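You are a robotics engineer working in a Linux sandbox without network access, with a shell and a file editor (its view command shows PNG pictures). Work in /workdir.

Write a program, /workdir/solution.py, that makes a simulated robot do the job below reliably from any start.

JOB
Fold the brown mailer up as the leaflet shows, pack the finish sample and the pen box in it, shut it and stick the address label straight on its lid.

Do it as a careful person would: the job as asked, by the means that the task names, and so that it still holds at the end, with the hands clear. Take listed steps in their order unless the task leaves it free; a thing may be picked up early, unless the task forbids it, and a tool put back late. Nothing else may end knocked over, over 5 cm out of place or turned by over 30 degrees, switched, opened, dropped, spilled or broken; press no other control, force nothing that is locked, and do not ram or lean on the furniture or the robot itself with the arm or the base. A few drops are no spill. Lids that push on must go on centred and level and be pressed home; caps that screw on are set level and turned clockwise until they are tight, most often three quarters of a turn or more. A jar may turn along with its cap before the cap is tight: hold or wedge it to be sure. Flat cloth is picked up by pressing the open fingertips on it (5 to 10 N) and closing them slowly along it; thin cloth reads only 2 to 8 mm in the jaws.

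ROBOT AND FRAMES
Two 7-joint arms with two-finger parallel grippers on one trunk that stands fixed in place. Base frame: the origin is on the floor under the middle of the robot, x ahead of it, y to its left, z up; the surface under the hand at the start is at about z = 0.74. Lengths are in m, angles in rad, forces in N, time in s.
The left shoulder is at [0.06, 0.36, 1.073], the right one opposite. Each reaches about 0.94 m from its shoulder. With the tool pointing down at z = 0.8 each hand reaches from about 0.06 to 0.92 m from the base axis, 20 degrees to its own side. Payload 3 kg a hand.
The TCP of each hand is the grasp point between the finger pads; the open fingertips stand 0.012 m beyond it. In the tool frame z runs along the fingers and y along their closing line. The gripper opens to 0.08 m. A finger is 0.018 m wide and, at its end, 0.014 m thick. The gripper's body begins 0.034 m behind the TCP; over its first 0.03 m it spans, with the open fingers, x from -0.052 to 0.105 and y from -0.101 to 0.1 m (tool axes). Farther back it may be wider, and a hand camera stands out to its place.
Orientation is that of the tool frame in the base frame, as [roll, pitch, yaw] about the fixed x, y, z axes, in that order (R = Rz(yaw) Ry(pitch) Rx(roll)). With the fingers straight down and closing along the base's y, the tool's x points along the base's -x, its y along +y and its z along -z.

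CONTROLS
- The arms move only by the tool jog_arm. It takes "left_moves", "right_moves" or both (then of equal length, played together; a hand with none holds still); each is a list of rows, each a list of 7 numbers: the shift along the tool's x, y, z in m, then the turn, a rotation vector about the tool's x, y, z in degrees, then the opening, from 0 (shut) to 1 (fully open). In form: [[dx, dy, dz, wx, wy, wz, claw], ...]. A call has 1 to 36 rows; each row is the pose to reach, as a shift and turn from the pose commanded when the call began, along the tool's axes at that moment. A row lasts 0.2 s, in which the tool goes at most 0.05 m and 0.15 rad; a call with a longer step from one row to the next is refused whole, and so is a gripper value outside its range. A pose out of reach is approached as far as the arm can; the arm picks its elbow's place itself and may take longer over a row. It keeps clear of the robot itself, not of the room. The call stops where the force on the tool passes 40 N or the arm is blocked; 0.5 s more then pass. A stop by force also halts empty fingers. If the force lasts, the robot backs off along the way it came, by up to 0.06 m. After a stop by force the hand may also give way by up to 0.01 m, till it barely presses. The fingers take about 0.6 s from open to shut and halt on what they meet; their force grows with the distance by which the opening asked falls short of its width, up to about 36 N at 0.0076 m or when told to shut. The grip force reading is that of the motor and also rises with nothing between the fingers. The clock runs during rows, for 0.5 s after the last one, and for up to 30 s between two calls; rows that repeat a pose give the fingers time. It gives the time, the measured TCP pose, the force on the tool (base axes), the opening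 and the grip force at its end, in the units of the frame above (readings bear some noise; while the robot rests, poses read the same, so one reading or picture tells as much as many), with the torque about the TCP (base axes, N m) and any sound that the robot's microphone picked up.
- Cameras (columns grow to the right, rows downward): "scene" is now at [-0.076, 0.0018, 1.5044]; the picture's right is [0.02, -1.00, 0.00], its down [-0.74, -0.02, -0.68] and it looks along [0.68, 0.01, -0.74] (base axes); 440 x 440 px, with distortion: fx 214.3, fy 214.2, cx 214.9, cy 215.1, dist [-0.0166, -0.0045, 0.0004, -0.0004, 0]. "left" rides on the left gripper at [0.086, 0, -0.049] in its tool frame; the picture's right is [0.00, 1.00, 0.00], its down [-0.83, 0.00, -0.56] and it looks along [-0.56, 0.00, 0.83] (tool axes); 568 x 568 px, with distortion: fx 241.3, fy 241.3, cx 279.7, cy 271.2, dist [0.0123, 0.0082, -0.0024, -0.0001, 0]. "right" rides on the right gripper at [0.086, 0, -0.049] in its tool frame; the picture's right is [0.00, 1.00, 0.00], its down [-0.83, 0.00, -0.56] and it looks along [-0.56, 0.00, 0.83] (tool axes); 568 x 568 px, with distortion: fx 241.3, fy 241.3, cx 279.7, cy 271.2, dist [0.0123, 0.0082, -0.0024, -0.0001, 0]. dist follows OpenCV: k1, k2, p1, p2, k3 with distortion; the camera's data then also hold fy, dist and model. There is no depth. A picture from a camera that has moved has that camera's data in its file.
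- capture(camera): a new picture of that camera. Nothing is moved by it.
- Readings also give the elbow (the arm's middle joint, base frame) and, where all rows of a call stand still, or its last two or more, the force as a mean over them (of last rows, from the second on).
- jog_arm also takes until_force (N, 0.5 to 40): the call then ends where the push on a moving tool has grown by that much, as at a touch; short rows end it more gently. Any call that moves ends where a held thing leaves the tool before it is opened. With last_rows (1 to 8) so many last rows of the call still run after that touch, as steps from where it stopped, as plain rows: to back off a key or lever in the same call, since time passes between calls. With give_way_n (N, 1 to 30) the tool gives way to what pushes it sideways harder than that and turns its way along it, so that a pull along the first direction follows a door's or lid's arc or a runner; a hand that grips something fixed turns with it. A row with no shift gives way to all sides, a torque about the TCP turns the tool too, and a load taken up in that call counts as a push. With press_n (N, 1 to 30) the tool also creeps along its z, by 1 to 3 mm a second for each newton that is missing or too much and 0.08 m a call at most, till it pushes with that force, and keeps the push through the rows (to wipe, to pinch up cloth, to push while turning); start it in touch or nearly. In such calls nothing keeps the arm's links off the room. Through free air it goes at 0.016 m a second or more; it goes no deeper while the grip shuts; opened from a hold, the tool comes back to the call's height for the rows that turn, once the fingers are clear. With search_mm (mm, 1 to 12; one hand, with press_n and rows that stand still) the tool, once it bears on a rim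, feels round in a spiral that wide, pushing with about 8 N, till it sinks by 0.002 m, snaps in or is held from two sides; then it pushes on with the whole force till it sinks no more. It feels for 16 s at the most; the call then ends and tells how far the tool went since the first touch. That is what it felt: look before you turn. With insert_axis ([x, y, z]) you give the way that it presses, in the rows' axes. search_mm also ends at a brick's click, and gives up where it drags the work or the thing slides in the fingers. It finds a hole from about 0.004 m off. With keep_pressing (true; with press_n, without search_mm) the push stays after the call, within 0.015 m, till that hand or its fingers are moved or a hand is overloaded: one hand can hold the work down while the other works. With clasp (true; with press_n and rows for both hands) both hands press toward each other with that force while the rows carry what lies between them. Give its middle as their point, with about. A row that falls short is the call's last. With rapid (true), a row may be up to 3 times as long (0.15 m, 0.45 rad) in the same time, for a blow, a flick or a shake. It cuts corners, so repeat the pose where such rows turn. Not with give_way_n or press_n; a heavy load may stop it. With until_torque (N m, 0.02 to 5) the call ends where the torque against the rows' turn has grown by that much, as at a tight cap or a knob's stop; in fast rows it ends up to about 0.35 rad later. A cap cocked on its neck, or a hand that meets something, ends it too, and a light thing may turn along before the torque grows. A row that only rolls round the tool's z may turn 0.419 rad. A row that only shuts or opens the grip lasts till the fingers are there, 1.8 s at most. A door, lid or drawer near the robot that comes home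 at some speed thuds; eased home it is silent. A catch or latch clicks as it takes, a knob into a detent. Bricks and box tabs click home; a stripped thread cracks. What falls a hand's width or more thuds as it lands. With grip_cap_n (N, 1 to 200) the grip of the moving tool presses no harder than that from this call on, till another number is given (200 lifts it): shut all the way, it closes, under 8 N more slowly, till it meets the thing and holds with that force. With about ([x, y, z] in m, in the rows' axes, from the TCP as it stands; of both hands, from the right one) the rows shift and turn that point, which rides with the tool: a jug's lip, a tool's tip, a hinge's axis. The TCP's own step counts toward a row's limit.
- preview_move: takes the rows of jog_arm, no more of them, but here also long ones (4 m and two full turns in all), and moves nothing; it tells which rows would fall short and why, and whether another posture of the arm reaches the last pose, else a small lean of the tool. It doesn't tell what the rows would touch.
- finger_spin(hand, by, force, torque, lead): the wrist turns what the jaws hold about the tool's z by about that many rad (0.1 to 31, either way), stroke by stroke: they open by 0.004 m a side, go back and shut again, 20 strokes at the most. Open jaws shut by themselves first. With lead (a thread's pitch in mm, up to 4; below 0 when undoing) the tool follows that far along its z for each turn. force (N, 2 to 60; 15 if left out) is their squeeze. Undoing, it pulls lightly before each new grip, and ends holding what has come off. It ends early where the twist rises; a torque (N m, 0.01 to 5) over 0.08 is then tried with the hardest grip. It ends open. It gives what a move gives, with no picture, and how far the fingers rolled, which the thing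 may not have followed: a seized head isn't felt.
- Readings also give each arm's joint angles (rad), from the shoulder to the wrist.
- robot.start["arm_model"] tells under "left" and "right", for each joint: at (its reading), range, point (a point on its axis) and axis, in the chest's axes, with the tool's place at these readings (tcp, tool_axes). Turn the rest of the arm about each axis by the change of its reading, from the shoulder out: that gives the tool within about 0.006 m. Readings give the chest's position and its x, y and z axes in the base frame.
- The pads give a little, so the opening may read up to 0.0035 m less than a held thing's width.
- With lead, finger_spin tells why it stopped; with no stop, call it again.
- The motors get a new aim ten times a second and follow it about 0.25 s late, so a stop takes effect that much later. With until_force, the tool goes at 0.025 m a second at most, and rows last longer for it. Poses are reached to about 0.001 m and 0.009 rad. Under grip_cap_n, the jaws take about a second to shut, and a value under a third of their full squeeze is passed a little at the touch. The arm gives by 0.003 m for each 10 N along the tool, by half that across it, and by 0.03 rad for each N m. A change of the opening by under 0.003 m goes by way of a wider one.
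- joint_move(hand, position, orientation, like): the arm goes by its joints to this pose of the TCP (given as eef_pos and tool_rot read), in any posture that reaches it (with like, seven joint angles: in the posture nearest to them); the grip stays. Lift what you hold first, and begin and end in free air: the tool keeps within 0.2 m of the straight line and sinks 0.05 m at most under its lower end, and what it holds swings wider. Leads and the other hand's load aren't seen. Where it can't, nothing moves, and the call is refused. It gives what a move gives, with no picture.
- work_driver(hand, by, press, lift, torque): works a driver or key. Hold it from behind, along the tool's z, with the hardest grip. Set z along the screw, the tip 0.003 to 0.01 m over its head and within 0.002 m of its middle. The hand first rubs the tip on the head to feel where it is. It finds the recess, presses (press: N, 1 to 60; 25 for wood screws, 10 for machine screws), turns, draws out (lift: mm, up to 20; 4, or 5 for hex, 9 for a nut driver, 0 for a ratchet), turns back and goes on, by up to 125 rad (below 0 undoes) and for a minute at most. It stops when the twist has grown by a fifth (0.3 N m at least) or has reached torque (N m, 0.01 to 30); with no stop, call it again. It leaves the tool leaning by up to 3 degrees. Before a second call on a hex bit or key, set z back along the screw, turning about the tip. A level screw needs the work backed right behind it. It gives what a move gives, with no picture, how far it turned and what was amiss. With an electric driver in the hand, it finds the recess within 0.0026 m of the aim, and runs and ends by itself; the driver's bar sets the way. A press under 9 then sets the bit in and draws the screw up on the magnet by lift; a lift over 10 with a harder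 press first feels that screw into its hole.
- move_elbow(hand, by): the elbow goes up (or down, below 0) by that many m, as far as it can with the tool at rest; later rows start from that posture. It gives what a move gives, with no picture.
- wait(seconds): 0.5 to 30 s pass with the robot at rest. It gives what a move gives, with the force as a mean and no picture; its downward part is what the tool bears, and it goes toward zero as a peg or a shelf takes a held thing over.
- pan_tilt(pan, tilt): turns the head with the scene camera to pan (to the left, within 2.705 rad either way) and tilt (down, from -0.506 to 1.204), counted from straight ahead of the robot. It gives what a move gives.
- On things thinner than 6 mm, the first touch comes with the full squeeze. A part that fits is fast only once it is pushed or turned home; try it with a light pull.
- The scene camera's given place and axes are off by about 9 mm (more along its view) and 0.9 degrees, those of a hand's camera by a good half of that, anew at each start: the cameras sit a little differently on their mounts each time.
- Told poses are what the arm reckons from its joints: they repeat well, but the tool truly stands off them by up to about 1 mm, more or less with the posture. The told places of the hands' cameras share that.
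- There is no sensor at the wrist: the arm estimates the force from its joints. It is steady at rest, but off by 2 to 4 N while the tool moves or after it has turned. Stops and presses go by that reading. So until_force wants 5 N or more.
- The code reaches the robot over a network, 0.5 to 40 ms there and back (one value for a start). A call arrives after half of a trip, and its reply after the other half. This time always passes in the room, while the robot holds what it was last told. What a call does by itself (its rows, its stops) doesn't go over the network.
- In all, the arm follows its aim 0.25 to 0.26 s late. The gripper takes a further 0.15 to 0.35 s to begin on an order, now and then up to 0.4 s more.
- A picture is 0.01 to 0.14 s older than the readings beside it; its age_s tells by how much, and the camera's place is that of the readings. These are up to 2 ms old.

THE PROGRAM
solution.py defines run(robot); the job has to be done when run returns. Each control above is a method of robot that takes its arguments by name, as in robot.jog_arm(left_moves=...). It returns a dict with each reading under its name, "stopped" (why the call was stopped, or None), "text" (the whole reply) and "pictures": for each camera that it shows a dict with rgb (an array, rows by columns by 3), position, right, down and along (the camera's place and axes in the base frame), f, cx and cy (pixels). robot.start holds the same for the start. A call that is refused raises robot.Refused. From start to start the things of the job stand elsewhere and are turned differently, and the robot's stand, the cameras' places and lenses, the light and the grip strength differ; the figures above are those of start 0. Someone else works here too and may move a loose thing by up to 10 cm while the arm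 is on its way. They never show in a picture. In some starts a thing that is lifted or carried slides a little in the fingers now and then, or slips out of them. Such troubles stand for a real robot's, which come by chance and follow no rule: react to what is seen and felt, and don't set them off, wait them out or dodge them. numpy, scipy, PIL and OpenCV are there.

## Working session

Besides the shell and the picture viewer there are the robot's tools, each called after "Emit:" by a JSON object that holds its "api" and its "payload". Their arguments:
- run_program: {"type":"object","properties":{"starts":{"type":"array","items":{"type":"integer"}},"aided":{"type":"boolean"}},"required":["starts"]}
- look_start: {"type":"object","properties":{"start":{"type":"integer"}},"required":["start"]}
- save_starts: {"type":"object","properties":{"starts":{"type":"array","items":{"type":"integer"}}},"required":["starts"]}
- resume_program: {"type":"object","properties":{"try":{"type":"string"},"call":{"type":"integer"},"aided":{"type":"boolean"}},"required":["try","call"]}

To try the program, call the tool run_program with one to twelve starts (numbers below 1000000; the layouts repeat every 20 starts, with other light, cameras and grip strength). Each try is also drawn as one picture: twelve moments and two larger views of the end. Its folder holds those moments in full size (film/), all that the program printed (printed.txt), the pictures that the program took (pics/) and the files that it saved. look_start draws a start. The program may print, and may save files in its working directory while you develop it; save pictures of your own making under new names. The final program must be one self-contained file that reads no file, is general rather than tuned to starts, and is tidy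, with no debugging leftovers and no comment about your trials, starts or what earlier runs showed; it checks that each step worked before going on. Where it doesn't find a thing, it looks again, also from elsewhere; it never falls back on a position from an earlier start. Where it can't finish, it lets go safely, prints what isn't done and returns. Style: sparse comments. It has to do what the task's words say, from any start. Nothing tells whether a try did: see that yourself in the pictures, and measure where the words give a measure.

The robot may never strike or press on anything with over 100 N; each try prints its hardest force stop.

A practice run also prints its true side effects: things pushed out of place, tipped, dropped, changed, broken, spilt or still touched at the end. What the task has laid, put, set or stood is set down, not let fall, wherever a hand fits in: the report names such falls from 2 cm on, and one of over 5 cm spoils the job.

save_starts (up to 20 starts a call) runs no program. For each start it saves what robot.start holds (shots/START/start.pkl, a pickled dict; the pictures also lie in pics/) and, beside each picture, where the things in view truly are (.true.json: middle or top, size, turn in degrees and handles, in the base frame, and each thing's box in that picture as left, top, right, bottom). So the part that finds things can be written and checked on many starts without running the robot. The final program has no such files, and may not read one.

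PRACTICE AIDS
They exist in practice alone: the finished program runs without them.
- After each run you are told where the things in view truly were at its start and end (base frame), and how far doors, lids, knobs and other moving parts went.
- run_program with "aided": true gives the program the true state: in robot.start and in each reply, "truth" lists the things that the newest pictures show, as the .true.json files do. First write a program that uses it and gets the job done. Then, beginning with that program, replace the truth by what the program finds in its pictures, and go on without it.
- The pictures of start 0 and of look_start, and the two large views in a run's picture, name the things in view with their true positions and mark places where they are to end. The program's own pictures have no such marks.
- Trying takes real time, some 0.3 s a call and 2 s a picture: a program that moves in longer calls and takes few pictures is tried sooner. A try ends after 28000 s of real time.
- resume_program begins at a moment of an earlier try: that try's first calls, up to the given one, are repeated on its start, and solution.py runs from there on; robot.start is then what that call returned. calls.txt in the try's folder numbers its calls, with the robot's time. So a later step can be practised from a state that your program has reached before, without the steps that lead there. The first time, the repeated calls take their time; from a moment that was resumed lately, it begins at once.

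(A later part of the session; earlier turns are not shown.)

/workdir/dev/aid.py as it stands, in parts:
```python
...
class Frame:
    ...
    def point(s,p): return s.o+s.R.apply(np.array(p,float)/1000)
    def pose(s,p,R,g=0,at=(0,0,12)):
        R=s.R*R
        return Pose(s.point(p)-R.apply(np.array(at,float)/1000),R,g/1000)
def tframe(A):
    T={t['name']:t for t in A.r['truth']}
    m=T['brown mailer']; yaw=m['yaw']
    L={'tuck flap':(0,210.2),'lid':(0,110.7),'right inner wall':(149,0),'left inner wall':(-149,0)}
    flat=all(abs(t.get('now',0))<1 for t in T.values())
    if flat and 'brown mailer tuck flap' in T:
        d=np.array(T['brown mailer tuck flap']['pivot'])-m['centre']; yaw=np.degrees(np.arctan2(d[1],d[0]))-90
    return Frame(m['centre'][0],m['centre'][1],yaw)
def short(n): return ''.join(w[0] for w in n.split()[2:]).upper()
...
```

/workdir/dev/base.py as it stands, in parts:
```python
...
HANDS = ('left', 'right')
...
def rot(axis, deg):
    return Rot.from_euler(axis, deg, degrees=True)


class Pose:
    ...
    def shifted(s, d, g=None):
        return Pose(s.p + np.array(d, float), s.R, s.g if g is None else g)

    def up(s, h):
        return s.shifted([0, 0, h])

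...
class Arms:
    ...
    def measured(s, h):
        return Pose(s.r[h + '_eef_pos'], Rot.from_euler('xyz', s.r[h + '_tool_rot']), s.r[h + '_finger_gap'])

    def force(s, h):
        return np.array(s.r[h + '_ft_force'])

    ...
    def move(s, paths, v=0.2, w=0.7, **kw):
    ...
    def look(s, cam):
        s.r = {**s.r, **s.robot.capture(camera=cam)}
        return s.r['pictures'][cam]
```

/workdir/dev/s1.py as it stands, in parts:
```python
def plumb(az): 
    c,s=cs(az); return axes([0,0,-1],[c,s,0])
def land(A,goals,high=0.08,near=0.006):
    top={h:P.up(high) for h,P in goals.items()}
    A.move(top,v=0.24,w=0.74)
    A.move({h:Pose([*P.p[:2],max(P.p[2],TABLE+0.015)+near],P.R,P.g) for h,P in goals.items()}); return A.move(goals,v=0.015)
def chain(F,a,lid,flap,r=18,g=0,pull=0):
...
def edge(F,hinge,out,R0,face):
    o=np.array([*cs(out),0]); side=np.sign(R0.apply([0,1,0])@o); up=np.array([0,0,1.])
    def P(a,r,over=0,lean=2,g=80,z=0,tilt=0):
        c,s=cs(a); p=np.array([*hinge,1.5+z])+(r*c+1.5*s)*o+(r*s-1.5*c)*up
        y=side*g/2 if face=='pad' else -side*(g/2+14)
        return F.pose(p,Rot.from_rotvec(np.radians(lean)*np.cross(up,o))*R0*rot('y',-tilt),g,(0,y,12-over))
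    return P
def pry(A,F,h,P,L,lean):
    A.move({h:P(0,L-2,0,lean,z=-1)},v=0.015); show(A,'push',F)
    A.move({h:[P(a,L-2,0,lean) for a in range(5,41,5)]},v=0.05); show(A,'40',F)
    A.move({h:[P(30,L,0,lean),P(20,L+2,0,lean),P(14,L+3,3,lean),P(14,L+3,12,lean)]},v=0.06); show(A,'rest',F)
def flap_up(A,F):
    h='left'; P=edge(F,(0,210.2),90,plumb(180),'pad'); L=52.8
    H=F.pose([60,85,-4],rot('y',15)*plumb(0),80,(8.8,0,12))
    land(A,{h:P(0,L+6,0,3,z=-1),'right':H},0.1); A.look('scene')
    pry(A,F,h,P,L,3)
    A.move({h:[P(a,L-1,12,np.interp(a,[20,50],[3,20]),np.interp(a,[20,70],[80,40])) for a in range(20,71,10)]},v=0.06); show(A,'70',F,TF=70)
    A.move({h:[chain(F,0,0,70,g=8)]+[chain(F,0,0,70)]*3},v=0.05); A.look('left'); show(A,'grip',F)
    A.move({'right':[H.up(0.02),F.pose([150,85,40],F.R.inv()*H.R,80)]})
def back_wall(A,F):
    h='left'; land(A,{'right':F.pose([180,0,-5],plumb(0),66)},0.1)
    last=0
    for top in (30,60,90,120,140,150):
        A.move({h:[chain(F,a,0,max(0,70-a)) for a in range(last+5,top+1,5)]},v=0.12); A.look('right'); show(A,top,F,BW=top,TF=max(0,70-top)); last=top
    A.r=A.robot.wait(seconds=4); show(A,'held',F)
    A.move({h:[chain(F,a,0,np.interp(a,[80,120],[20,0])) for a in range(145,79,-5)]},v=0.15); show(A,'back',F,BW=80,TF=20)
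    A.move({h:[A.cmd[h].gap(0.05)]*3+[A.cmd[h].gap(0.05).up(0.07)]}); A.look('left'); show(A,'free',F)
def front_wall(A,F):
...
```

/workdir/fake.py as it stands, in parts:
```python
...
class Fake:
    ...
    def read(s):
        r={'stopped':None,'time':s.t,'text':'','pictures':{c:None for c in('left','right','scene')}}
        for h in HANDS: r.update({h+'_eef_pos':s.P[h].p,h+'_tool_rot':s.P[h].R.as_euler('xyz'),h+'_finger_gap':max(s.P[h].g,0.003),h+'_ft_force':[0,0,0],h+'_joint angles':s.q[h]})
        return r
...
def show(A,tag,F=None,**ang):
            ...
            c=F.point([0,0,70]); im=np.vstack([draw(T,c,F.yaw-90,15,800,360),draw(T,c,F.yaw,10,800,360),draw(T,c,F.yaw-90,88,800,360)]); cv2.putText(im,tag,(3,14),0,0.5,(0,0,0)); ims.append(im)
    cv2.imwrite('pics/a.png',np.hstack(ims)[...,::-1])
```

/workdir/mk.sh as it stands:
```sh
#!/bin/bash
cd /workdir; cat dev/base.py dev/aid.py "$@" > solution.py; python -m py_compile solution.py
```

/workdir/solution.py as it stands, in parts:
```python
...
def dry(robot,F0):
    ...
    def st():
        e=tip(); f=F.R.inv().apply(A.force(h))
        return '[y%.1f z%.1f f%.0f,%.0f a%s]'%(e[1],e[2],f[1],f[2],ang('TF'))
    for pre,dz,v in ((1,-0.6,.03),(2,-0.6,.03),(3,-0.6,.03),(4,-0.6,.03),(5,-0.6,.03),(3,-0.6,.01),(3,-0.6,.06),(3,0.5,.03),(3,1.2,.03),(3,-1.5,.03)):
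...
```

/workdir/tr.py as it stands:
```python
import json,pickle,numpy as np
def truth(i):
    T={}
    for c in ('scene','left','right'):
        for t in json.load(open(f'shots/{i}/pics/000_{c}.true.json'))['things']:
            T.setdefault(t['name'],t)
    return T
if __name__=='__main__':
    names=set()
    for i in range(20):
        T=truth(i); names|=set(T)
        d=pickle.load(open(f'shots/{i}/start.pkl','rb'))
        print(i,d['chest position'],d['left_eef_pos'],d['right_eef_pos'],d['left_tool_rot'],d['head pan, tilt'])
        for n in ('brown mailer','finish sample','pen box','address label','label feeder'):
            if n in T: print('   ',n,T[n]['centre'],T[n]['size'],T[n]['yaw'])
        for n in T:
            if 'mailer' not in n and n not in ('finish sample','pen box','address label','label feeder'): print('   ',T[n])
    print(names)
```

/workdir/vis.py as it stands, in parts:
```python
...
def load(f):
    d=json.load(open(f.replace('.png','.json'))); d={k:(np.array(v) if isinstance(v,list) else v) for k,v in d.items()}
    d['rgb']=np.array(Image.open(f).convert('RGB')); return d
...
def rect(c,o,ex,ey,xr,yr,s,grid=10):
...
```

```bash
cd /workdir && cat > t4.py <<'E'
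from vis import *
from tr import truth
ims=[]
for i in range(20):
    c=load(f'shots/{i}/pics/000_scene.png')
    im=rect(c,[0,0,.74],[0,-1,0],[1,0,0],(-700,700),(100,1000),0.27,0)
    for x in (200,300,700,800): im[int((1000-x)*.27),::3]=(255,0,0)
    im[::3,int(700*.27)]=(255,0,0)
    cv2.putText(im,str(i),(3,14),0,0.5,(255,255,0)); ims.append(im)
Image.fromarray(np.vstack([np.hstack(ims[k:k+4]) for k in range(0,20,4)])).save('pics/a.png')
E
python t4.py
```

```text
(no output)
```

View /workdir/pics/a.png

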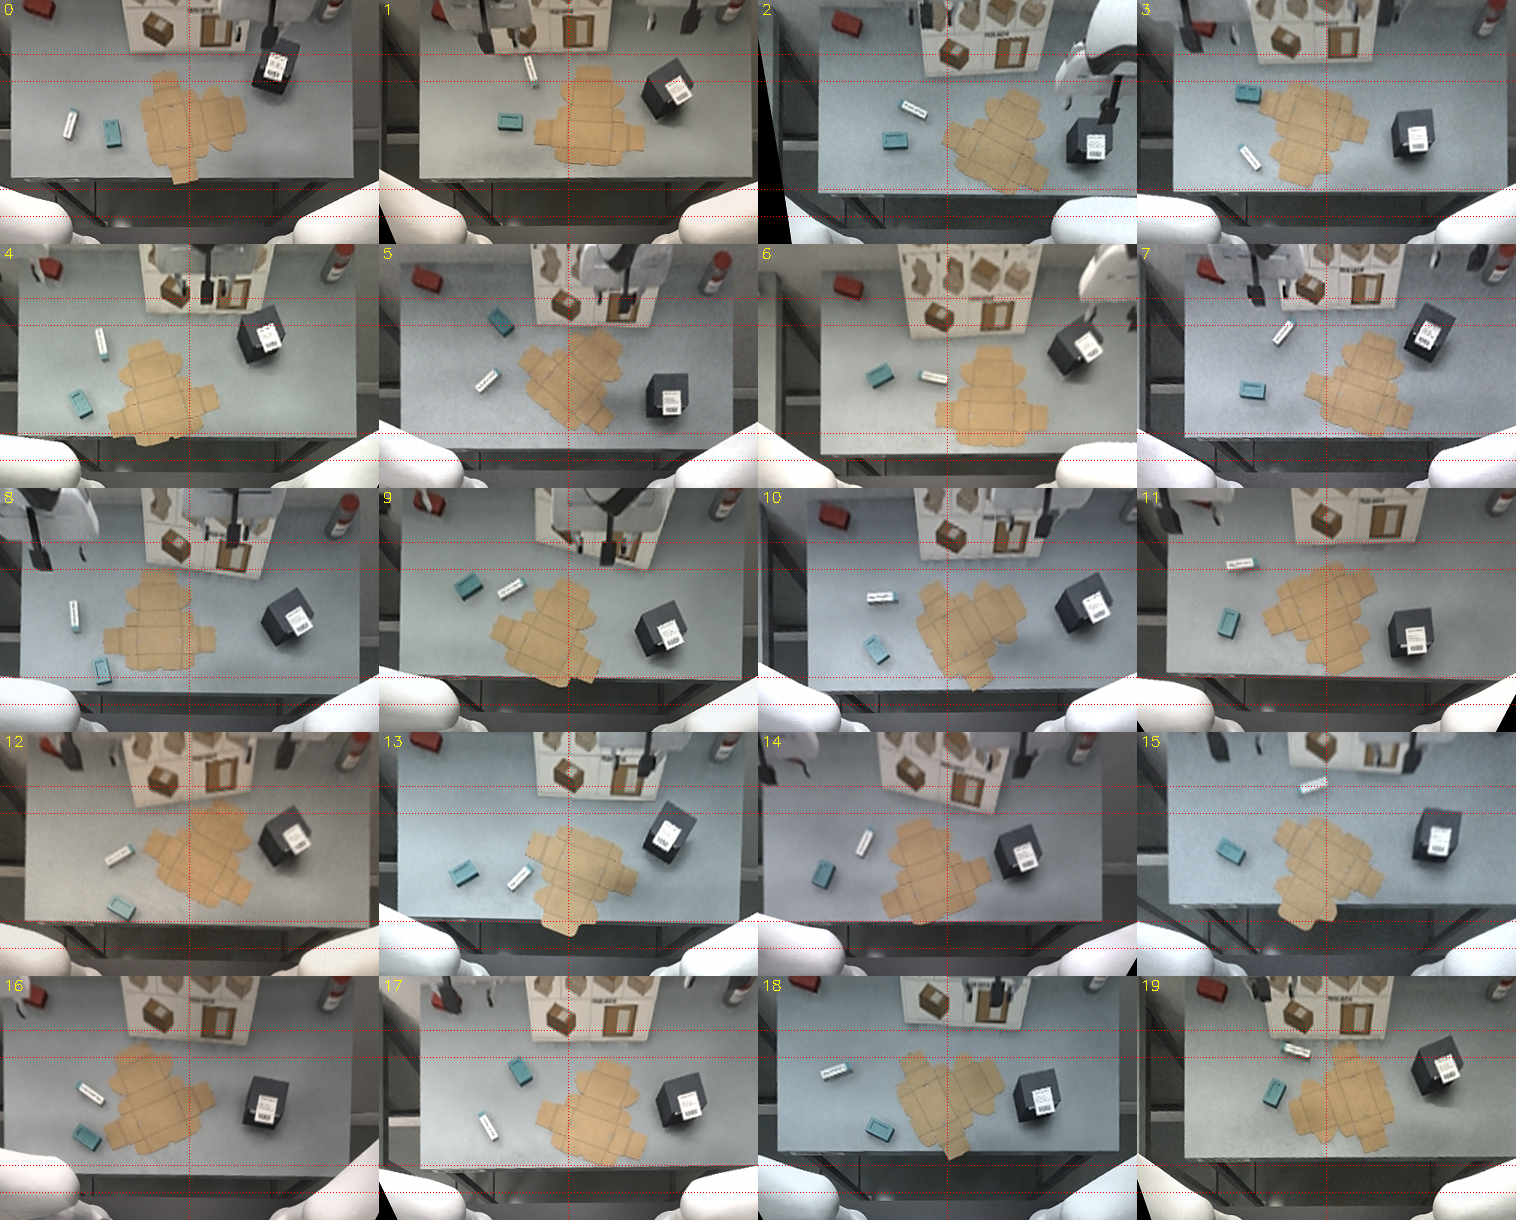

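```bash
cd /workdir && python - <<'E'
s=open('/workdir/dev/s1.py').read()
s=s.replace("""    A.move({h:P(0,L-2,0,lean,z=-1)},v=0.015); show(A,'push',F)
    A.move({h:[P(a,L-2,0,lean) for a in range(5,41,5)]},v=0.05); show(A,'40',F)""","""    z=-2+(A.measured(h).p[2]-A.cmd[h].p[2])*1000-1.5
    A.move({h:P(0,L-3.5,0,lean,z=z)},v=0.01); show(A,'push%.1f'%z,F)
    A.move({h:[P(a,L-np.interp(a,[10,30],[3.5,2]),0,lean) for a in range(5,41,5)]},v=0.04); show(A,'40',F)""")
s=s.replace("P(0,L+6,0,3,z=-1)","P(0,L+4,0,3,z=-2)").replace("return A.move(goals,v=0.015)","return A.move(goals,v=0.012)")
open('/workdir/dev/s1.py','w').write(s)
E
cat > dev/e3.py <<'E'
def run(robot): dry(robot,None)
def dry(robot,F0):
    A=Arms(robot); F=F0 or tframe(A)
    front_wall(A,F); F=F0 or tframe(A); flap_up(A,F); back_wall(A,F)
E
./mk.sh dev/s1.py dev/e3.py; python fake.py 0.455 0.114 -66
```

```text
155 t=15 n=7 l.fin-/FW=6@6
40 t=30 n=8 l.sbox/r.body=11@7 l.body/r.sbox=12@7
120 t=47 n=6 r.sbox/RLW=6@5
total 58
```

Emit:
{"api": "run_program", "payload": {"starts": [16], "aided": true}}

```text
start 16: the program ran to its end; ended at 64 s after 43 calls; force stops 0; side effects: parcel right inner is still touched; picture: runs/022_start16/film.png
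truly, at the start (base frame, m): brown mailer middle [0.455, 0.114, 0.741], turned -66.0 degrees; finish sample middle [0.369, 0.372, 0.748], turned 56.0 degrees; brown mailer inside top [0.458, 0.116, 0.743], turned -66.0 degrees; pen box middle [0.522, 0.359, 0.748], turned -124.0 degrees; address label middle [0.426, -0.245, 0.815], turned -100.0 degrees; leaflet middle [0.815, 0.008, 0.873], turned -94.0 degrees; brown mailer left lid wing middle [0.563, 0.265, 0.741], turned to 0.0 degrees (shut 90.0, open 0.0); brown mailer left back ear middle [0.485, 0.24, 0.741], turned to 0.0 degrees (shut 90.0, open 0.0); brown mailer right inner wall middle [0.528, -0.048, 0.741], turned to -0.0 degrees (shut 90.0, open 0.0); brown mailer left inner wall middle [0.382, 0.276, 0.741], turned to -0.0 degrees (shut 90.0, open 0.0); brown mailer right back ear middle [0.569, 0.053, 0.741], turned to 0.0 degrees (shut 90.0, open 0.0); brown mailer right wall top middle [0.514, -0.019, 0.741], turned to -0.0 degrees (shut 90.0, open 0.0); brown mailer right lid wing middle [0.64, 0.094, 0.741], turned to 0.0 degrees (shut 90.0, open 0.0); brown mailer left wall top middle [0.395, 0.247, 0.741], turned to -0.0 degrees (shut 90.0, open 0.0); brown mailer right outer wall middle [0.501, 0.011, 0.741], turned to -0.0 degrees (shut 90.0, open 0.0); brown mailer left outer wall middle [0.408, 0.217, 0.741], turned to -0.0 degrees (shut 90.0, open 0.0)
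truly, at the end (base frame, m): brown mailer middle [0.456, 0.114, 0.742], turned -65.0 degrees; finish sample middle [0.369, 0.372, 0.748], turned 56.0 degrees; brown mailer inside top [0.46, 0.116, 0.743], turned -65.0 degrees; pen box middle [0.522, 0.359, 0.748], turned -124.0 degrees; address label middle [0.426, -0.245, 0.815], turned -100.0 degrees; brown mailer right inner wall middle [0.531, -0.047, 0.741], turned to 0.3 degrees (shut 90.0, open 0.0); brown mailer right wall top middle [0.517, -0.018, 0.741], turned to -0.2 degrees (shut 90.0, open 0.0); brown mailer right outer wall middle [0.504, 0.012, 0.741], turned to -0.0 degrees (shut 90.0, open 0.0); brown mailer right front ear middle [0.427, -0.012, 0.742], turned to -0.0 degrees (shut 90.0, open 0.0); brown mailer right back ear middle [0.571, 0.055, 0.742], turned to 0.1 degrees (shut 90.0, open 0.0); brown mailer right lid wing middle [0.641, 0.097, 0.742], turned to 0.0 degrees (shut 90.0, open 0.0); brown mailer front wall middle [0.383, 0.081, 0.742], turned to 0.5 degrees (shut 90.0, open 0.0); brown mailer back wall middle [0.53, 0.148, 0.742], turned to -0.0 degrees (shut 90.0, open 0.0); label feeder middle [0.469, -0.252, 0.777], turned -100.0 degrees; brown mailer lid middle [0.602, 0.182, 0.742], turned to -0.0 degrees (shut 90.0, open 0.0); brown mailer left back ear middle [0.486, 0.241, 0.742], turned to 0.1 degrees (shut 90.0, open 0.0)
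truly, parts that move: brown mailer left lid wing turns from 90 (shut) to 0 (open) degrees: 0 at the start, 0 to 0.1 on the way, 0.1 at the end; brown mailer left back ear turns from 90 (shut) to 0 (open) degrees: 0 at the start, 0 to 0.1 on the way, 0.1 at the end; brown mailer right inner wall turns from 90 (shut) to 0 (open) degrees: -0 at the start, -0 to 0.3 on the way, 0.3 at the end; brown mailer left inner wall turns from 90 (shut) to 0 (open) degrees: -0 at the start, -0 to -0 on the way, -0 at the end; brown mailer right back ear turns from 90 (shut) to 0 (open) degrees: 0 at the start, 0 to 0.1 on the way, 0.1 at the end; brown mailer right wall top turns from 90 (shut) to 0 (open) degrees: -0 at the start, -0.2 to -0 on the way, -0.2 at the end; brown mailer right lid wing turns from 90 (shut) to 0 (open) degrees: 0 at the start, 0 to 0.1 on the way, 0 at the end; brown mailer left wall top turns from 90 (shut) to 0 (open) degrees: -0 at the start, -0 to -0 on the way, -0 at the end
push-0.9 t=7 M(0 0 1) 0/0  l(0 1 17|79.9) r(0 -9 9|79.9)
SHORT right 9.2 ['row 7 (row 7: the arm would meet the other arm; short by 0.005 m and 0.0 rad)']
40 t=9 M(0 1 1) 1/0 FW=0 l(1 2 17|79.9) r(0 2 3|79.9)
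rest t=10 M(0 1 1) 1/0 FW=0 l(1 2 17|79.9) r(-1 1 2|79.9)
90 t=13 M(0 1 1) 1/0 FW=0 l(0 1 16|79.9) r(-1 0 4|29.7)
155 t=14 M(0 1 1) 1/0 FW=0 l(1 1 16|79.9) r(-1 -1 3|29.7)
free t=22 M(0 1 1) 1/0 FW=0 l(1 1 15|79.9) r(-1 0 4|39.6)
push-1.1 t=31 M(1 0 1) 1/0  l(3 11 0|79.9) r(1 -5 17|79.9)
40 t=33 M(1 0 1) 1/0 TF=1 l(3 2 -3|79.9) r(-1 -3 17|79.9)
rest t=35 M(1 0 1) 1/0 TF=1 l(1 1 -0|79.9) r(-1 -4 17|79.9)
70 t=36 M(0 0 1) 1/0 TF=1 l(2 1 -2|40.3) r(-2 -2 16|79.9)
grip t=39 M(0 0 1) 1/0 TF=1 l(3 2 -2|0.0) r(-2 -3 17|79.9)
30 t=47 M(1 0 2) 1/0 TF=1 l(1 0 -1|0.0) r(0 -5 22|66.0)
60 t=48 M(1 0 2) 1/0 FW=0 TF=1 l(2 2 -1|0.0) r(0 -5 21|66.0)
90 t=50 M(1 0 2) 1/0 FW=0 l(2 4 -2|0.0) r(0 -4 22|66.0)
120 t=52 M(1 0 2) 1/0 FW=0 l(2 4 -0|0.0) r(0 -4 22|66.0)
140 t=53 M(1 0 2) 1/0 FW=0 l(4 3 -2|0.0) r(-1 -4 22|66.0)
150 t=54 M(1 0 2) 1/0 FW=0 l(1 3 -0|0.0) r(0 -5 22|66.0)
held t=59 M(1 0 2) 1/0 FW=0 l(1 3 -0|0.0) r(0 -5 22|66.0)
back t=62 M(1 0 2) 1/0 FW=0 l(2 0 -1|0.0) r(-1 -5 22|66.0)
free t=64 M(1 0 2) 1/0 FW=0 l(1 3 -4|49.5) r(0 -4 21|66.0)
```

```bash
cd /workdir && cat > dev/e3.py <<'E'
def run(robot): dry(robot,None)
def dry(robot,F0):
    A=Arms(robot); F=F0 or tframe(A)
    def ang(n): return {short(t['name']):t.get('now') for t in A.r.get('truth',[])}.get(n)
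    for h,o,n,L,P,H,pt in (('left','right','TF',52.8,edge(F,(0,210.2),90,plumb(180),'pad'),F.pose([60,85,-6],rot('y',15)*plumb(0),80,(8.8,0,12)),[0,263,0]),
        ('right','left','FW',58.5,edge(F,(45,-51.5),-90,plumb(0),'pad'),F.pose([-70,90,-6],rot('y',-18)*plumb(180),80,(8.8,0,12)),[45,-110,0])):
        land(A,{h:P(0,L+6,0,3,z=3),o:H},0.1); A.look('left')
        def tip():
            m=A.measured(h); Q=P(0,L,0,3); at=Q.R.inv().apply(F.point(pt)-Q.p); return F.R.inv().apply(m.p+m.R.apply(at)-Q.p-Q.R.apply(at))*1000
        def st():
            e=tip(); f=F.R.inv().apply(A.force(h))
            return '[y%.1f z%.1f f%.0f,%.0f a%s]'%(e[1],e[2],f[1],f[2],ang(n))
        for pre,seq in ((3.5,[(5,10)]),(3.5,[(5,10)]),(3.5,[(5,10,15)]),(3.5,[(3,),(6,),(9,),(12,),(15,),(20,),(25,),(30,)])):
            out=[]
            A.move({h:[P(0,L+4,0,3,z=8),P(0,L+4,0,3,z=3)]},v=0.05)
            A.move({h:P(0,L+4,0,3,z=-2)},v=0.012); out.append(st()); z=tip()[2]-1.5
            A.move({h:[P(0,L-pre,0,3,z=z)]},v=0.01); out.append(st())
            for q in seq:
                A.move({h:[P(a,L-pre,0,3) for a in q]},v=0.04); out.append(st())
                if len(seq)>1 and q[0] in(3,9,20): A.look(h); A.look('left')
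            print(n,*out)
        A.move({k:A.cmd[k].up(0.08).shifted([0,0.03 if k=='left' else -0.03,0]) for k in HANDS})
E
./mk.sh dev/s1.py dev/e3.py; python fake.py 0.419 0.04 -69 | grep -v '\[y'
```

```text
total 57
```

Emit:
{"api": "run_program", "payload": {"starts": [16], "aided": true}}

```text
start 16: the program ran to its end; ended at 58 s after 68 calls; force stops 0; side effects: none; picture: runs/023_start16/film.png
truly, at the start (base frame, m): brown mailer middle [0.455, 0.114, 0.741], turned -66.0 degrees; finish sample middle [0.369, 0.372, 0.748], turned 56.0 degrees; brown mailer inside top [0.458, 0.116, 0.743], turned -66.0 degrees; pen box middle [0.522, 0.359, 0.748], turned -124.0 degrees; address label middle [0.426, -0.245, 0.815], turned -100.0 degrees; leaflet middle [0.815, 0.008, 0.873], turned -94.0 degrees; brown mailer left lid wing middle [0.563, 0.265, 0.741], turned to 0.0 degrees (shut 90.0, open 0.0); brown mailer left back ear middle [0.485, 0.24, 0.741], turned to 0.0 degrees (shut 90.0, open 0.0); brown mailer right inner wall middle [0.528, -0.048, 0.741], turned to -0.0 degrees (shut 90.0, open 0.0); brown mailer left inner wall middle [0.382, 0.276, 0.741], turned to -0.0 degrees (shut 90.0, open 0.0); brown mailer right back ear middle [0.569, 0.053, 0.741], turned to 0.0 degrees (shut 90.0, open 0.0); brown mailer right wall top middle [0.514, -0.019, 0.741], turned to -0.0 degrees (shut 90.0, open 0.0); brown mailer right lid wing middle [0.64, 0.094, 0.741], turned to 0.0 degrees (shut 90.0, open 0.0); brown mailer left wall top middle [0.395, 0.247, 0.741], turned to -0.0 degrees (shut 90.0, open 0.0); brown mailer right outer wall middle [0.501, 0.011, 0.741], turned to -0.0 degrees (shut 90.0, open 0.0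); brown mailer left outer wall middle [0.408, 0.217, 0.741], turned to -0.0 degrees (shut 90.0, open 0.0)
truly, at the end (base frame, m): brown mailer middle [0.46, 0.115, 0.742], turned -62.0 degrees; finish sample middle [0.369, 0.372, 0.748], turned 56.0 degrees; brown mailer inside top [0.464, 0.117, 0.743], turned -62.0 degrees; pen box middle [0.522, 0.359, 0.748], turned -124.0 degrees; address label middle [0.426, -0.245, 0.815], turned -100.0 degrees; brown mailer left back ear middle [0.483, 0.243, 0.742], turned to 0.4 degrees (shut 90.0, open 0.0); brown mailer left lid wing middle [0.559, 0.272, 0.742], turned to 0.4 degrees (shut 90.0, open 0.0); brown mailer right front ear middle [0.437, -0.012, 0.742], turned to 0.0 degrees (shut 90.0, open 0.0); brown mailer back wall middle [0.532, 0.153, 0.742], turned to -0.2 degrees (shut 90.0, open 0.0); brown mailer lid middle [0.602, 0.189, 0.742], turned to 0.1 degrees (shut 90.0, open 0.0); brown mailer front wall middle [0.388, 0.078, 0.742], turned to -0.0 degrees (shut 90.0, open 0.0); brown mailer left outer wall middle [0.408, 0.215, 0.742], turned to 0.4 degrees (shut 90.0, open 0.0); brown mailer left wall top middle [0.392, 0.244, 0.742], turned to -0.0 degrees (shut 90.0, open 0.0); brown mailer right outer wall middle [0.512, 0.015, 0.742], turned to 0.0 degrees (shut 90.0, open 0.0); brown mailer left inner wall middle [0.378, 0.273, 0.742], turned to -0.0 degrees (shut 90.0, open 0.0); brown mailer right wall top middle [0.527, -0.014, 0.742], turned to -0.0 degrees (shut 90.0, open 0.0)
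truly, parts that move: brown mailer left lid wing turns from 90 (shut) to 0 (open) degrees: 0 at the start, 0 to 0.4 on the way, 0.4 at the end; brown mailer left back ear turns from 90 (shut) to 0 (open) degrees: 0 at the start, 0 to 0.4 on the way, 0.4 at the end; brown mailer right inner wall turns from 90 (shut) to 0 (open) degrees: -0 at the start, -0 to -0 on the way, -0 at the end; brown mailer left inner wall turns from 90 (shut) to 0 (open) degrees: -0 at the start, -0 to -0 on the way, -0 at the end; brown mailer right back ear turns from 90 (shut) to 0 (open) degrees: 0 at the start, 0 to 0.2 on the way, 0.2 at the end; brown mailer right wall top turns from 90 (shut) to 0 (open) degrees: -0 at the start, -0 to -0 on the way, -0 at the end; brown mailer right lid wing turns from 90 (shut) to 0 (open) degrees: 0 at the start, 0 to 0.1 on the way, 0.1 at the end; brown mailer left wall top turns from 90 (shut) to 0 (open) degrees: -0 at the start, -0 to -0 on the way, -0 at the end
TF [y3.4 z0.6 f1,4 a0.0] [y-0.3 z0.8 f12,-1 a0.0] [y-1.1 z9.4 f13,-4 a8.0]
TF [y3.1 z0.9 f0,3 a0.3] [y-0.5 z0.5 f11,-1 a0.3] [y-1.5 z9.6 f11,-4 a8.1]
TF [y3.2 z0.5 f2,4 a0.4] [y-0.5 z0.7 f14,-0 a0.5] [y-1.7 z13.8 f11,-5 a9.7]
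TF [y3.6 z0.5 f0,2 a0.2] [y-0.5 z0.9 f11,-1 a0.3] [y-0.9 z4.0 f12,-1 a3.9] [y-0.7 z5.9 f11,-2 a5.4] [y-1.3 z8.5 f11,-3 a7.3] [y-1.1 z10.9 f9,-3 a7.9] [y-1.7 z13.8 f10,-2 a9.6] [y-7.3 z17.6 f1,-0 a-0.0] [y-8.2 z22.3 f3,-2 a-0.0] [y-9.4 z25.4 f3,-2 a-0.0]
FW [y-4.3 z1.1 f-0,9 a0.1] [y0.4 z0.9 f-9,8 a0.0] [y2.1 z8.8 f-3,2 a2.4]
FW [y-4.3 z1.1 f0,10 a1.2] [y1.9 z0.9 f-4,9 a1.1] [y2.6 z8.8 f-4,3 a2.6]
FW [y-4.3 z1.0 f1,9 a1.1] [y2.1 z1.1 f-4,7 a1.0] [y3.0 z13.6 f-4,2 a3.7]
FW [y-4.2 z1.3 f1,9 a0.9] [y2.1 z1.1 f-2,8 a0.8] [y2.3 z2.6 f-2,3 a1.0] [y2.4 z5.3 f-2,2 a1.7] [y2.6 z7.8 f-2,2 a2.3] [y3.1 z10.2 f-5,2 a2.8] [y3.3 z13.6 f-7,3 a3.6] [y4.2 z18.1 f-6,2 a4.9] [y4.9 z22.2 f-9,2 a6.2] [y6.3 z26.6 f-9,2 a7.7]
```

```bash
cd /workdir && python - <<'E'
import glob
from PIL import Image
f=sorted(glob.glob('runs/023*/pics/*.png'))[3:]; print([x.split('/')[-1] for x in f])
W=Image.new('RGB',(1500,900))
for i,x in enumerate([f[1],f[3],f[5],f[7],f[9],f[11]]):
    im=Image.open(x).rotate(180)
    b=(130,150,255,262) if i<3 else (345,150,470,262)
    W.paste(im.crop(b).resize((500,450),Image.LANCZOS),((i%3)*500,(i//3)*450))
W.save('pics/a.png')
E
```

```text
['005_left.png', '025_left.png', '026_left.png', '029_left.png', '030_left.png', '034_left.png', '035_left.png', '044_left.png', '064_right.png', '065_left.png', '068_right.png', '069_left.png', '073_right.png', '074_left.png']
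```

View /workdir/pics/a.png

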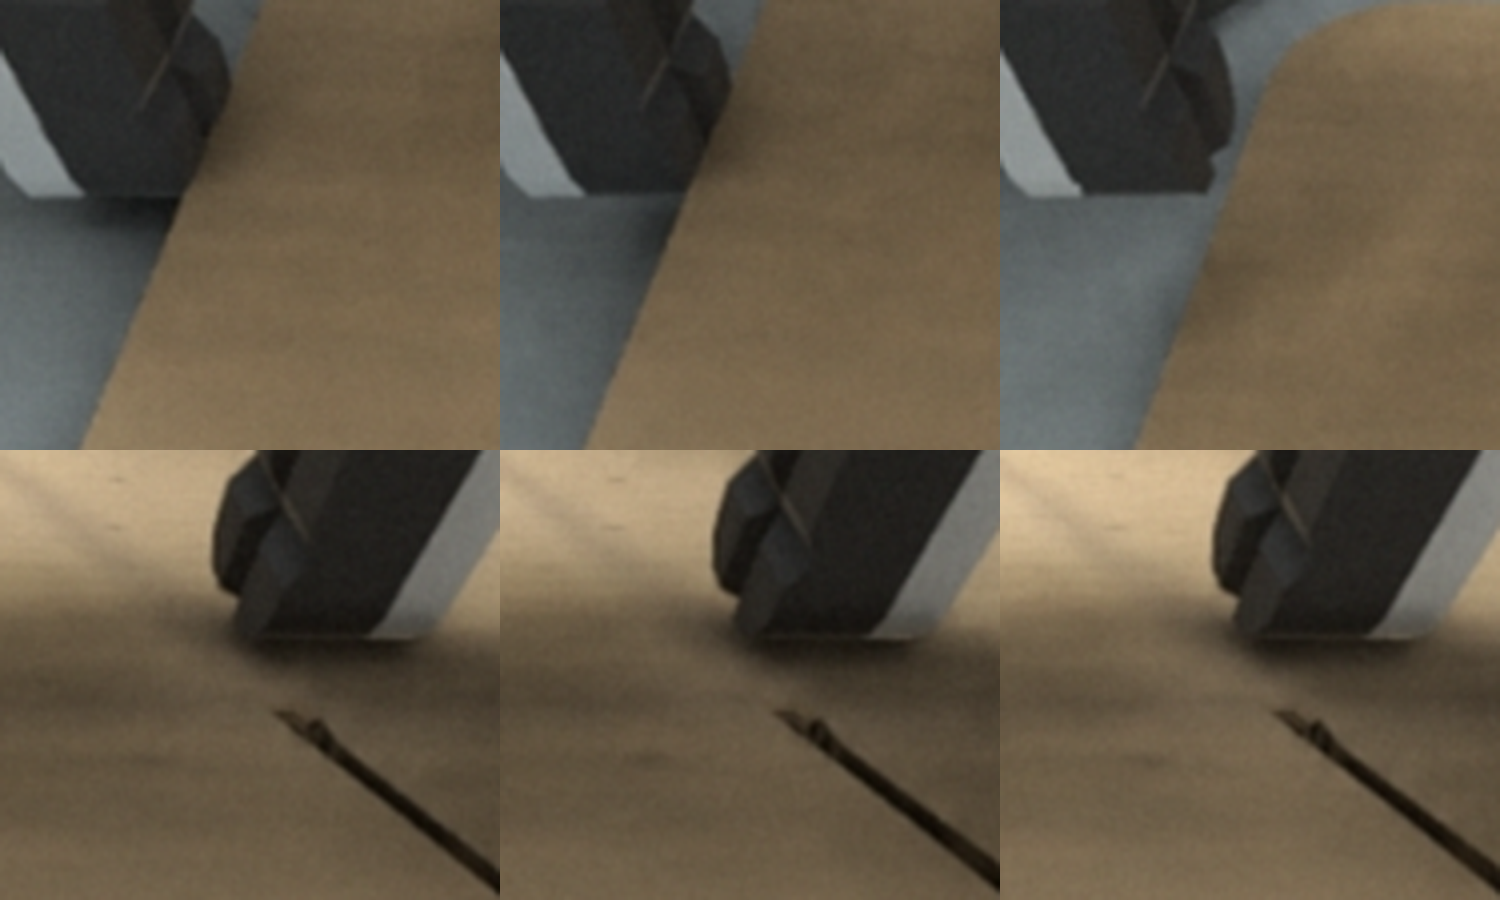

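```bash
cd /workdir; ls; cat dev/base.py dev/aid.py
```

```text
__pycache__
dev
fake.py
geo.py
kin.py
mk.sh
mont.py
pics
runs
shots
solution.py
start0
t1.py
t2.py
t3.py
t4.py
tr.py
vis.py
import numpy as np
import cv2
from scipy.spatial.transform import Rotation as Rot

HANDS = ('left', 'right')
DOWN = Rot.from_matrix(np.diag([-1., 1., -1.]))
TABLE = 0.74


def rot(axis, deg):
    return Rot.from_euler(axis, deg, degrees=True)


class Pose:
    def __init__(s, p, R, g=0.0):
        s.p, s.R, s.g = np.array(p, float), R, g

    def shifted(s, d, g=None):
        return Pose(s.p + np.array(d, float), s.R, s.g if g is None else g)

    def up(s, h):
        return s.shifted([0, 0, h])

    def gap(s, g):
        return Pose(s.p, s.R, g)

    def toward(s, o, t):
        w = (o.R * s.R.inv()).as_rotvec()
        return Pose(s.p + t * (o.p - s.p), Rot.from_rotvec(w * t) * s.R, s.g + t * (o.g - s.g))


class Arms:
    def __init__(s, robot):
        s.robot, s.r = robot, robot.start
        s.cmd = {h: s.measured(h) for h in HANDS}

    def measured(s, h):
        return Pose(s.r[h + '_eef_pos'], Rot.from_euler('xyz', s.r[h + '_tool_rot']), s.r[h + '_finger_gap'])

    def force(s, h):
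        return np.array(s.r[h + '_ft_force'])

    def swing(s, h, P, like=None):
        kw = {} if like is None else {'like': [float(a) for a in like]}
        s.r = s.robot.joint_move(hand=h, position=P.p.tolist(), orientation=P.R.as_euler('xyz').tolist(), **kw)
        s.cmd[h] = Pose(P.p, P.R, s.cmd[h].g)

    def move(s, paths, v=0.2, w=0.7, **kw):
        paths = {h: [p] if isinstance(p, Pose) else list(p) for h, p in paths.items()}
        rows = {h: [] for h in paths}
        last = {h: s.cmd[h] for h in paths}
        for i in range(max(map(len, paths.values()))):
            nxt = {h: p[min(i, len(p) - 1)] for h, p in paths.items()}
            n = max(max(np.linalg.norm(nxt[h].p - last[h].p) / (0.2 * v),
                        (nxt[h].R * last[h].R.inv()).magnitude() / (0.2 * w)) for h in paths)
            n = max(1, int(np.ceil(n - 1e-6)))
            for h in paths:
                rows[h] += [last[h].toward(nxt[h], (k + 1) / n) for k in range(n)]
            last = nxt
        total = len(next(iter(rows.values())))
        for a in range(0, total, 36):
            args = {}
            for h in paths:
                inv = s.cmd[h].R.inv()
                args[h + '_moves'] = [[*map(float, inv.apply(P.p - s.cmd[h].p)),
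                                       *map(float, (inv * P.R).as_rotvec(degrees=True)),
                                       float(np.clip(P.g / 0.08, 0, 1))] for P in rows[h][a:a + 36]]
            s.r = s.robot.jog_arm(**args, **kw)
            for h in paths:
                s.cmd[h] = rows[h][a:a + 36][-1]
            for h in paths:
                short = [v for k, v in s.r.items() if k.startswith(h + ' hand out of reach')]
                if short:
                    print('SHORT', h, s.r['time'], short)
                    s.cmd[h] = s.measured(h).gap(s.cmd[h].g)
            if s.r['stopped']:
                print('STOP', s.r['time'], s.r['stopped'][:85])
                for h in HANDS:
                    s.cmd[h] = s.measured(h).gap(s.cmd[h].g)
                return s.r['stopped']
        return None

    def look(s, cam):
        s.r = {**s.r, **s.robot.capture(camera=cam)}
        return s.r['pictures'][cam]
VERB=0
def unit(v):
    v=np.array(v,float); return v/np.linalg.norm(v)
def axes(z,x):
    z=unit(z); x=unit(np.array(x,float)-np.dot(x,z)*z)
    return Rot.from_matrix(np.column_stack([x,np.cross(z,x),z]))
def cs(a): return np.cos(np.radians(a)),np.sin(np.radians(a))
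class Frame:
    def __init__(s,x,y,yaw):
        s.o=np.array([x,y,TABLE]); s.yaw=yaw; s.R=rot('z',yaw)
    def point(s,p): return s.o+s.R.apply(np.array(p,float)/1000)
    def pose(s,p,R,g=0,at=(0,0,12)):
        R=s.R*R
        return Pose(s.point(p)-R.apply(np.array(at,float)/1000),R,g/1000)
def tframe(A):
    T={t['name']:t for t in A.r['truth']}
    m=T['brown mailer']; yaw=m['yaw']
    L={'tuck flap':(0,210.2),'lid':(0,110.7),'right inner wall':(149,0),'left inner wall':(-149,0)}
    flat=all(abs(t.get('now',0))<1 for t in T.values())
    if flat and 'brown mailer tuck flap' in T:
        d=np.array(T['brown mailer tuck flap']['pivot'])-m['centre']; yaw=np.degrees(np.arctan2(d[1],d[0]))-90
    return Frame(m['centre'][0],m['centre'][1],yaw)
def short(n): return ''.join(w[0] for w in n.split()[2:]).upper()
def show(A,tag,F=None,only=None,**ang):
    T={t['name']:t for t in A.r.get('truth',[])}
    s=f"{tag} t={A.r["time"]:.0f}"
    if 'brown mailer' in T:
        m=T['brown mailer']
        if F is None: s+=f" M{m['centre']} {m['yaw']:.0f}/{m['tilt']}"
        else:
            d=F.R.inv().apply(np.array(m['centre'])-F.o)*1000
            s+=" M(%.0f %.0f %.0f) %.0f/%s"%(*d,(m['yaw']-F.yaw+180)%360-180,m['tilt'])
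    s+=' '+' '.join(f"{short(n)}={t['now']:.0f}" for n,t in sorted(T.items()) if 'now' in t and abs(t['now'])>=0.5 and (only is None or short(n) in only))
    for h in HANDS:
        f=A.force(h) if F is None else F.R.inv().apply(A.force(h))
        s+=' %s(%.0f %.0f %.0f|%.1f)'%(h[0],*f,A.r[h+'_finger_gap']*1000)
        if F is not None and VERB:
            m=A.measured(h); s+='e(%.1f %.1f %.1f/%.1f)'%(*F.R.inv().apply(m.p-A.cmd[h].p)*1000,np.degrees((m.R*A.cmd[h].R.inv()).magnitude()))
    extra=[l for l in A.r['text'].split('\n') if 'sound' in l.lower() or 'click' in l.lower() or 'heard' in l.lower()]
    print(s.replace('-0 ','0 ').replace('-0)','0)'),*extra)
def rowsof(A,h,Ps):
    inv=A.cmd[h].R.inv()
    return [[*map(float,inv.apply(P.p-A.cmd[h].p)),*map(float,(inv*P.R).as_rotvec(degrees=True)),float(np.clip(P.g/0.08,0,1))] for P in Ps]
def prev(A,paths):
    return A.robot.preview_move(**{h+'_moves':rowsof(A,h,[p] if isinstance(p,Pose) else p) for h,p in paths.items()})
```

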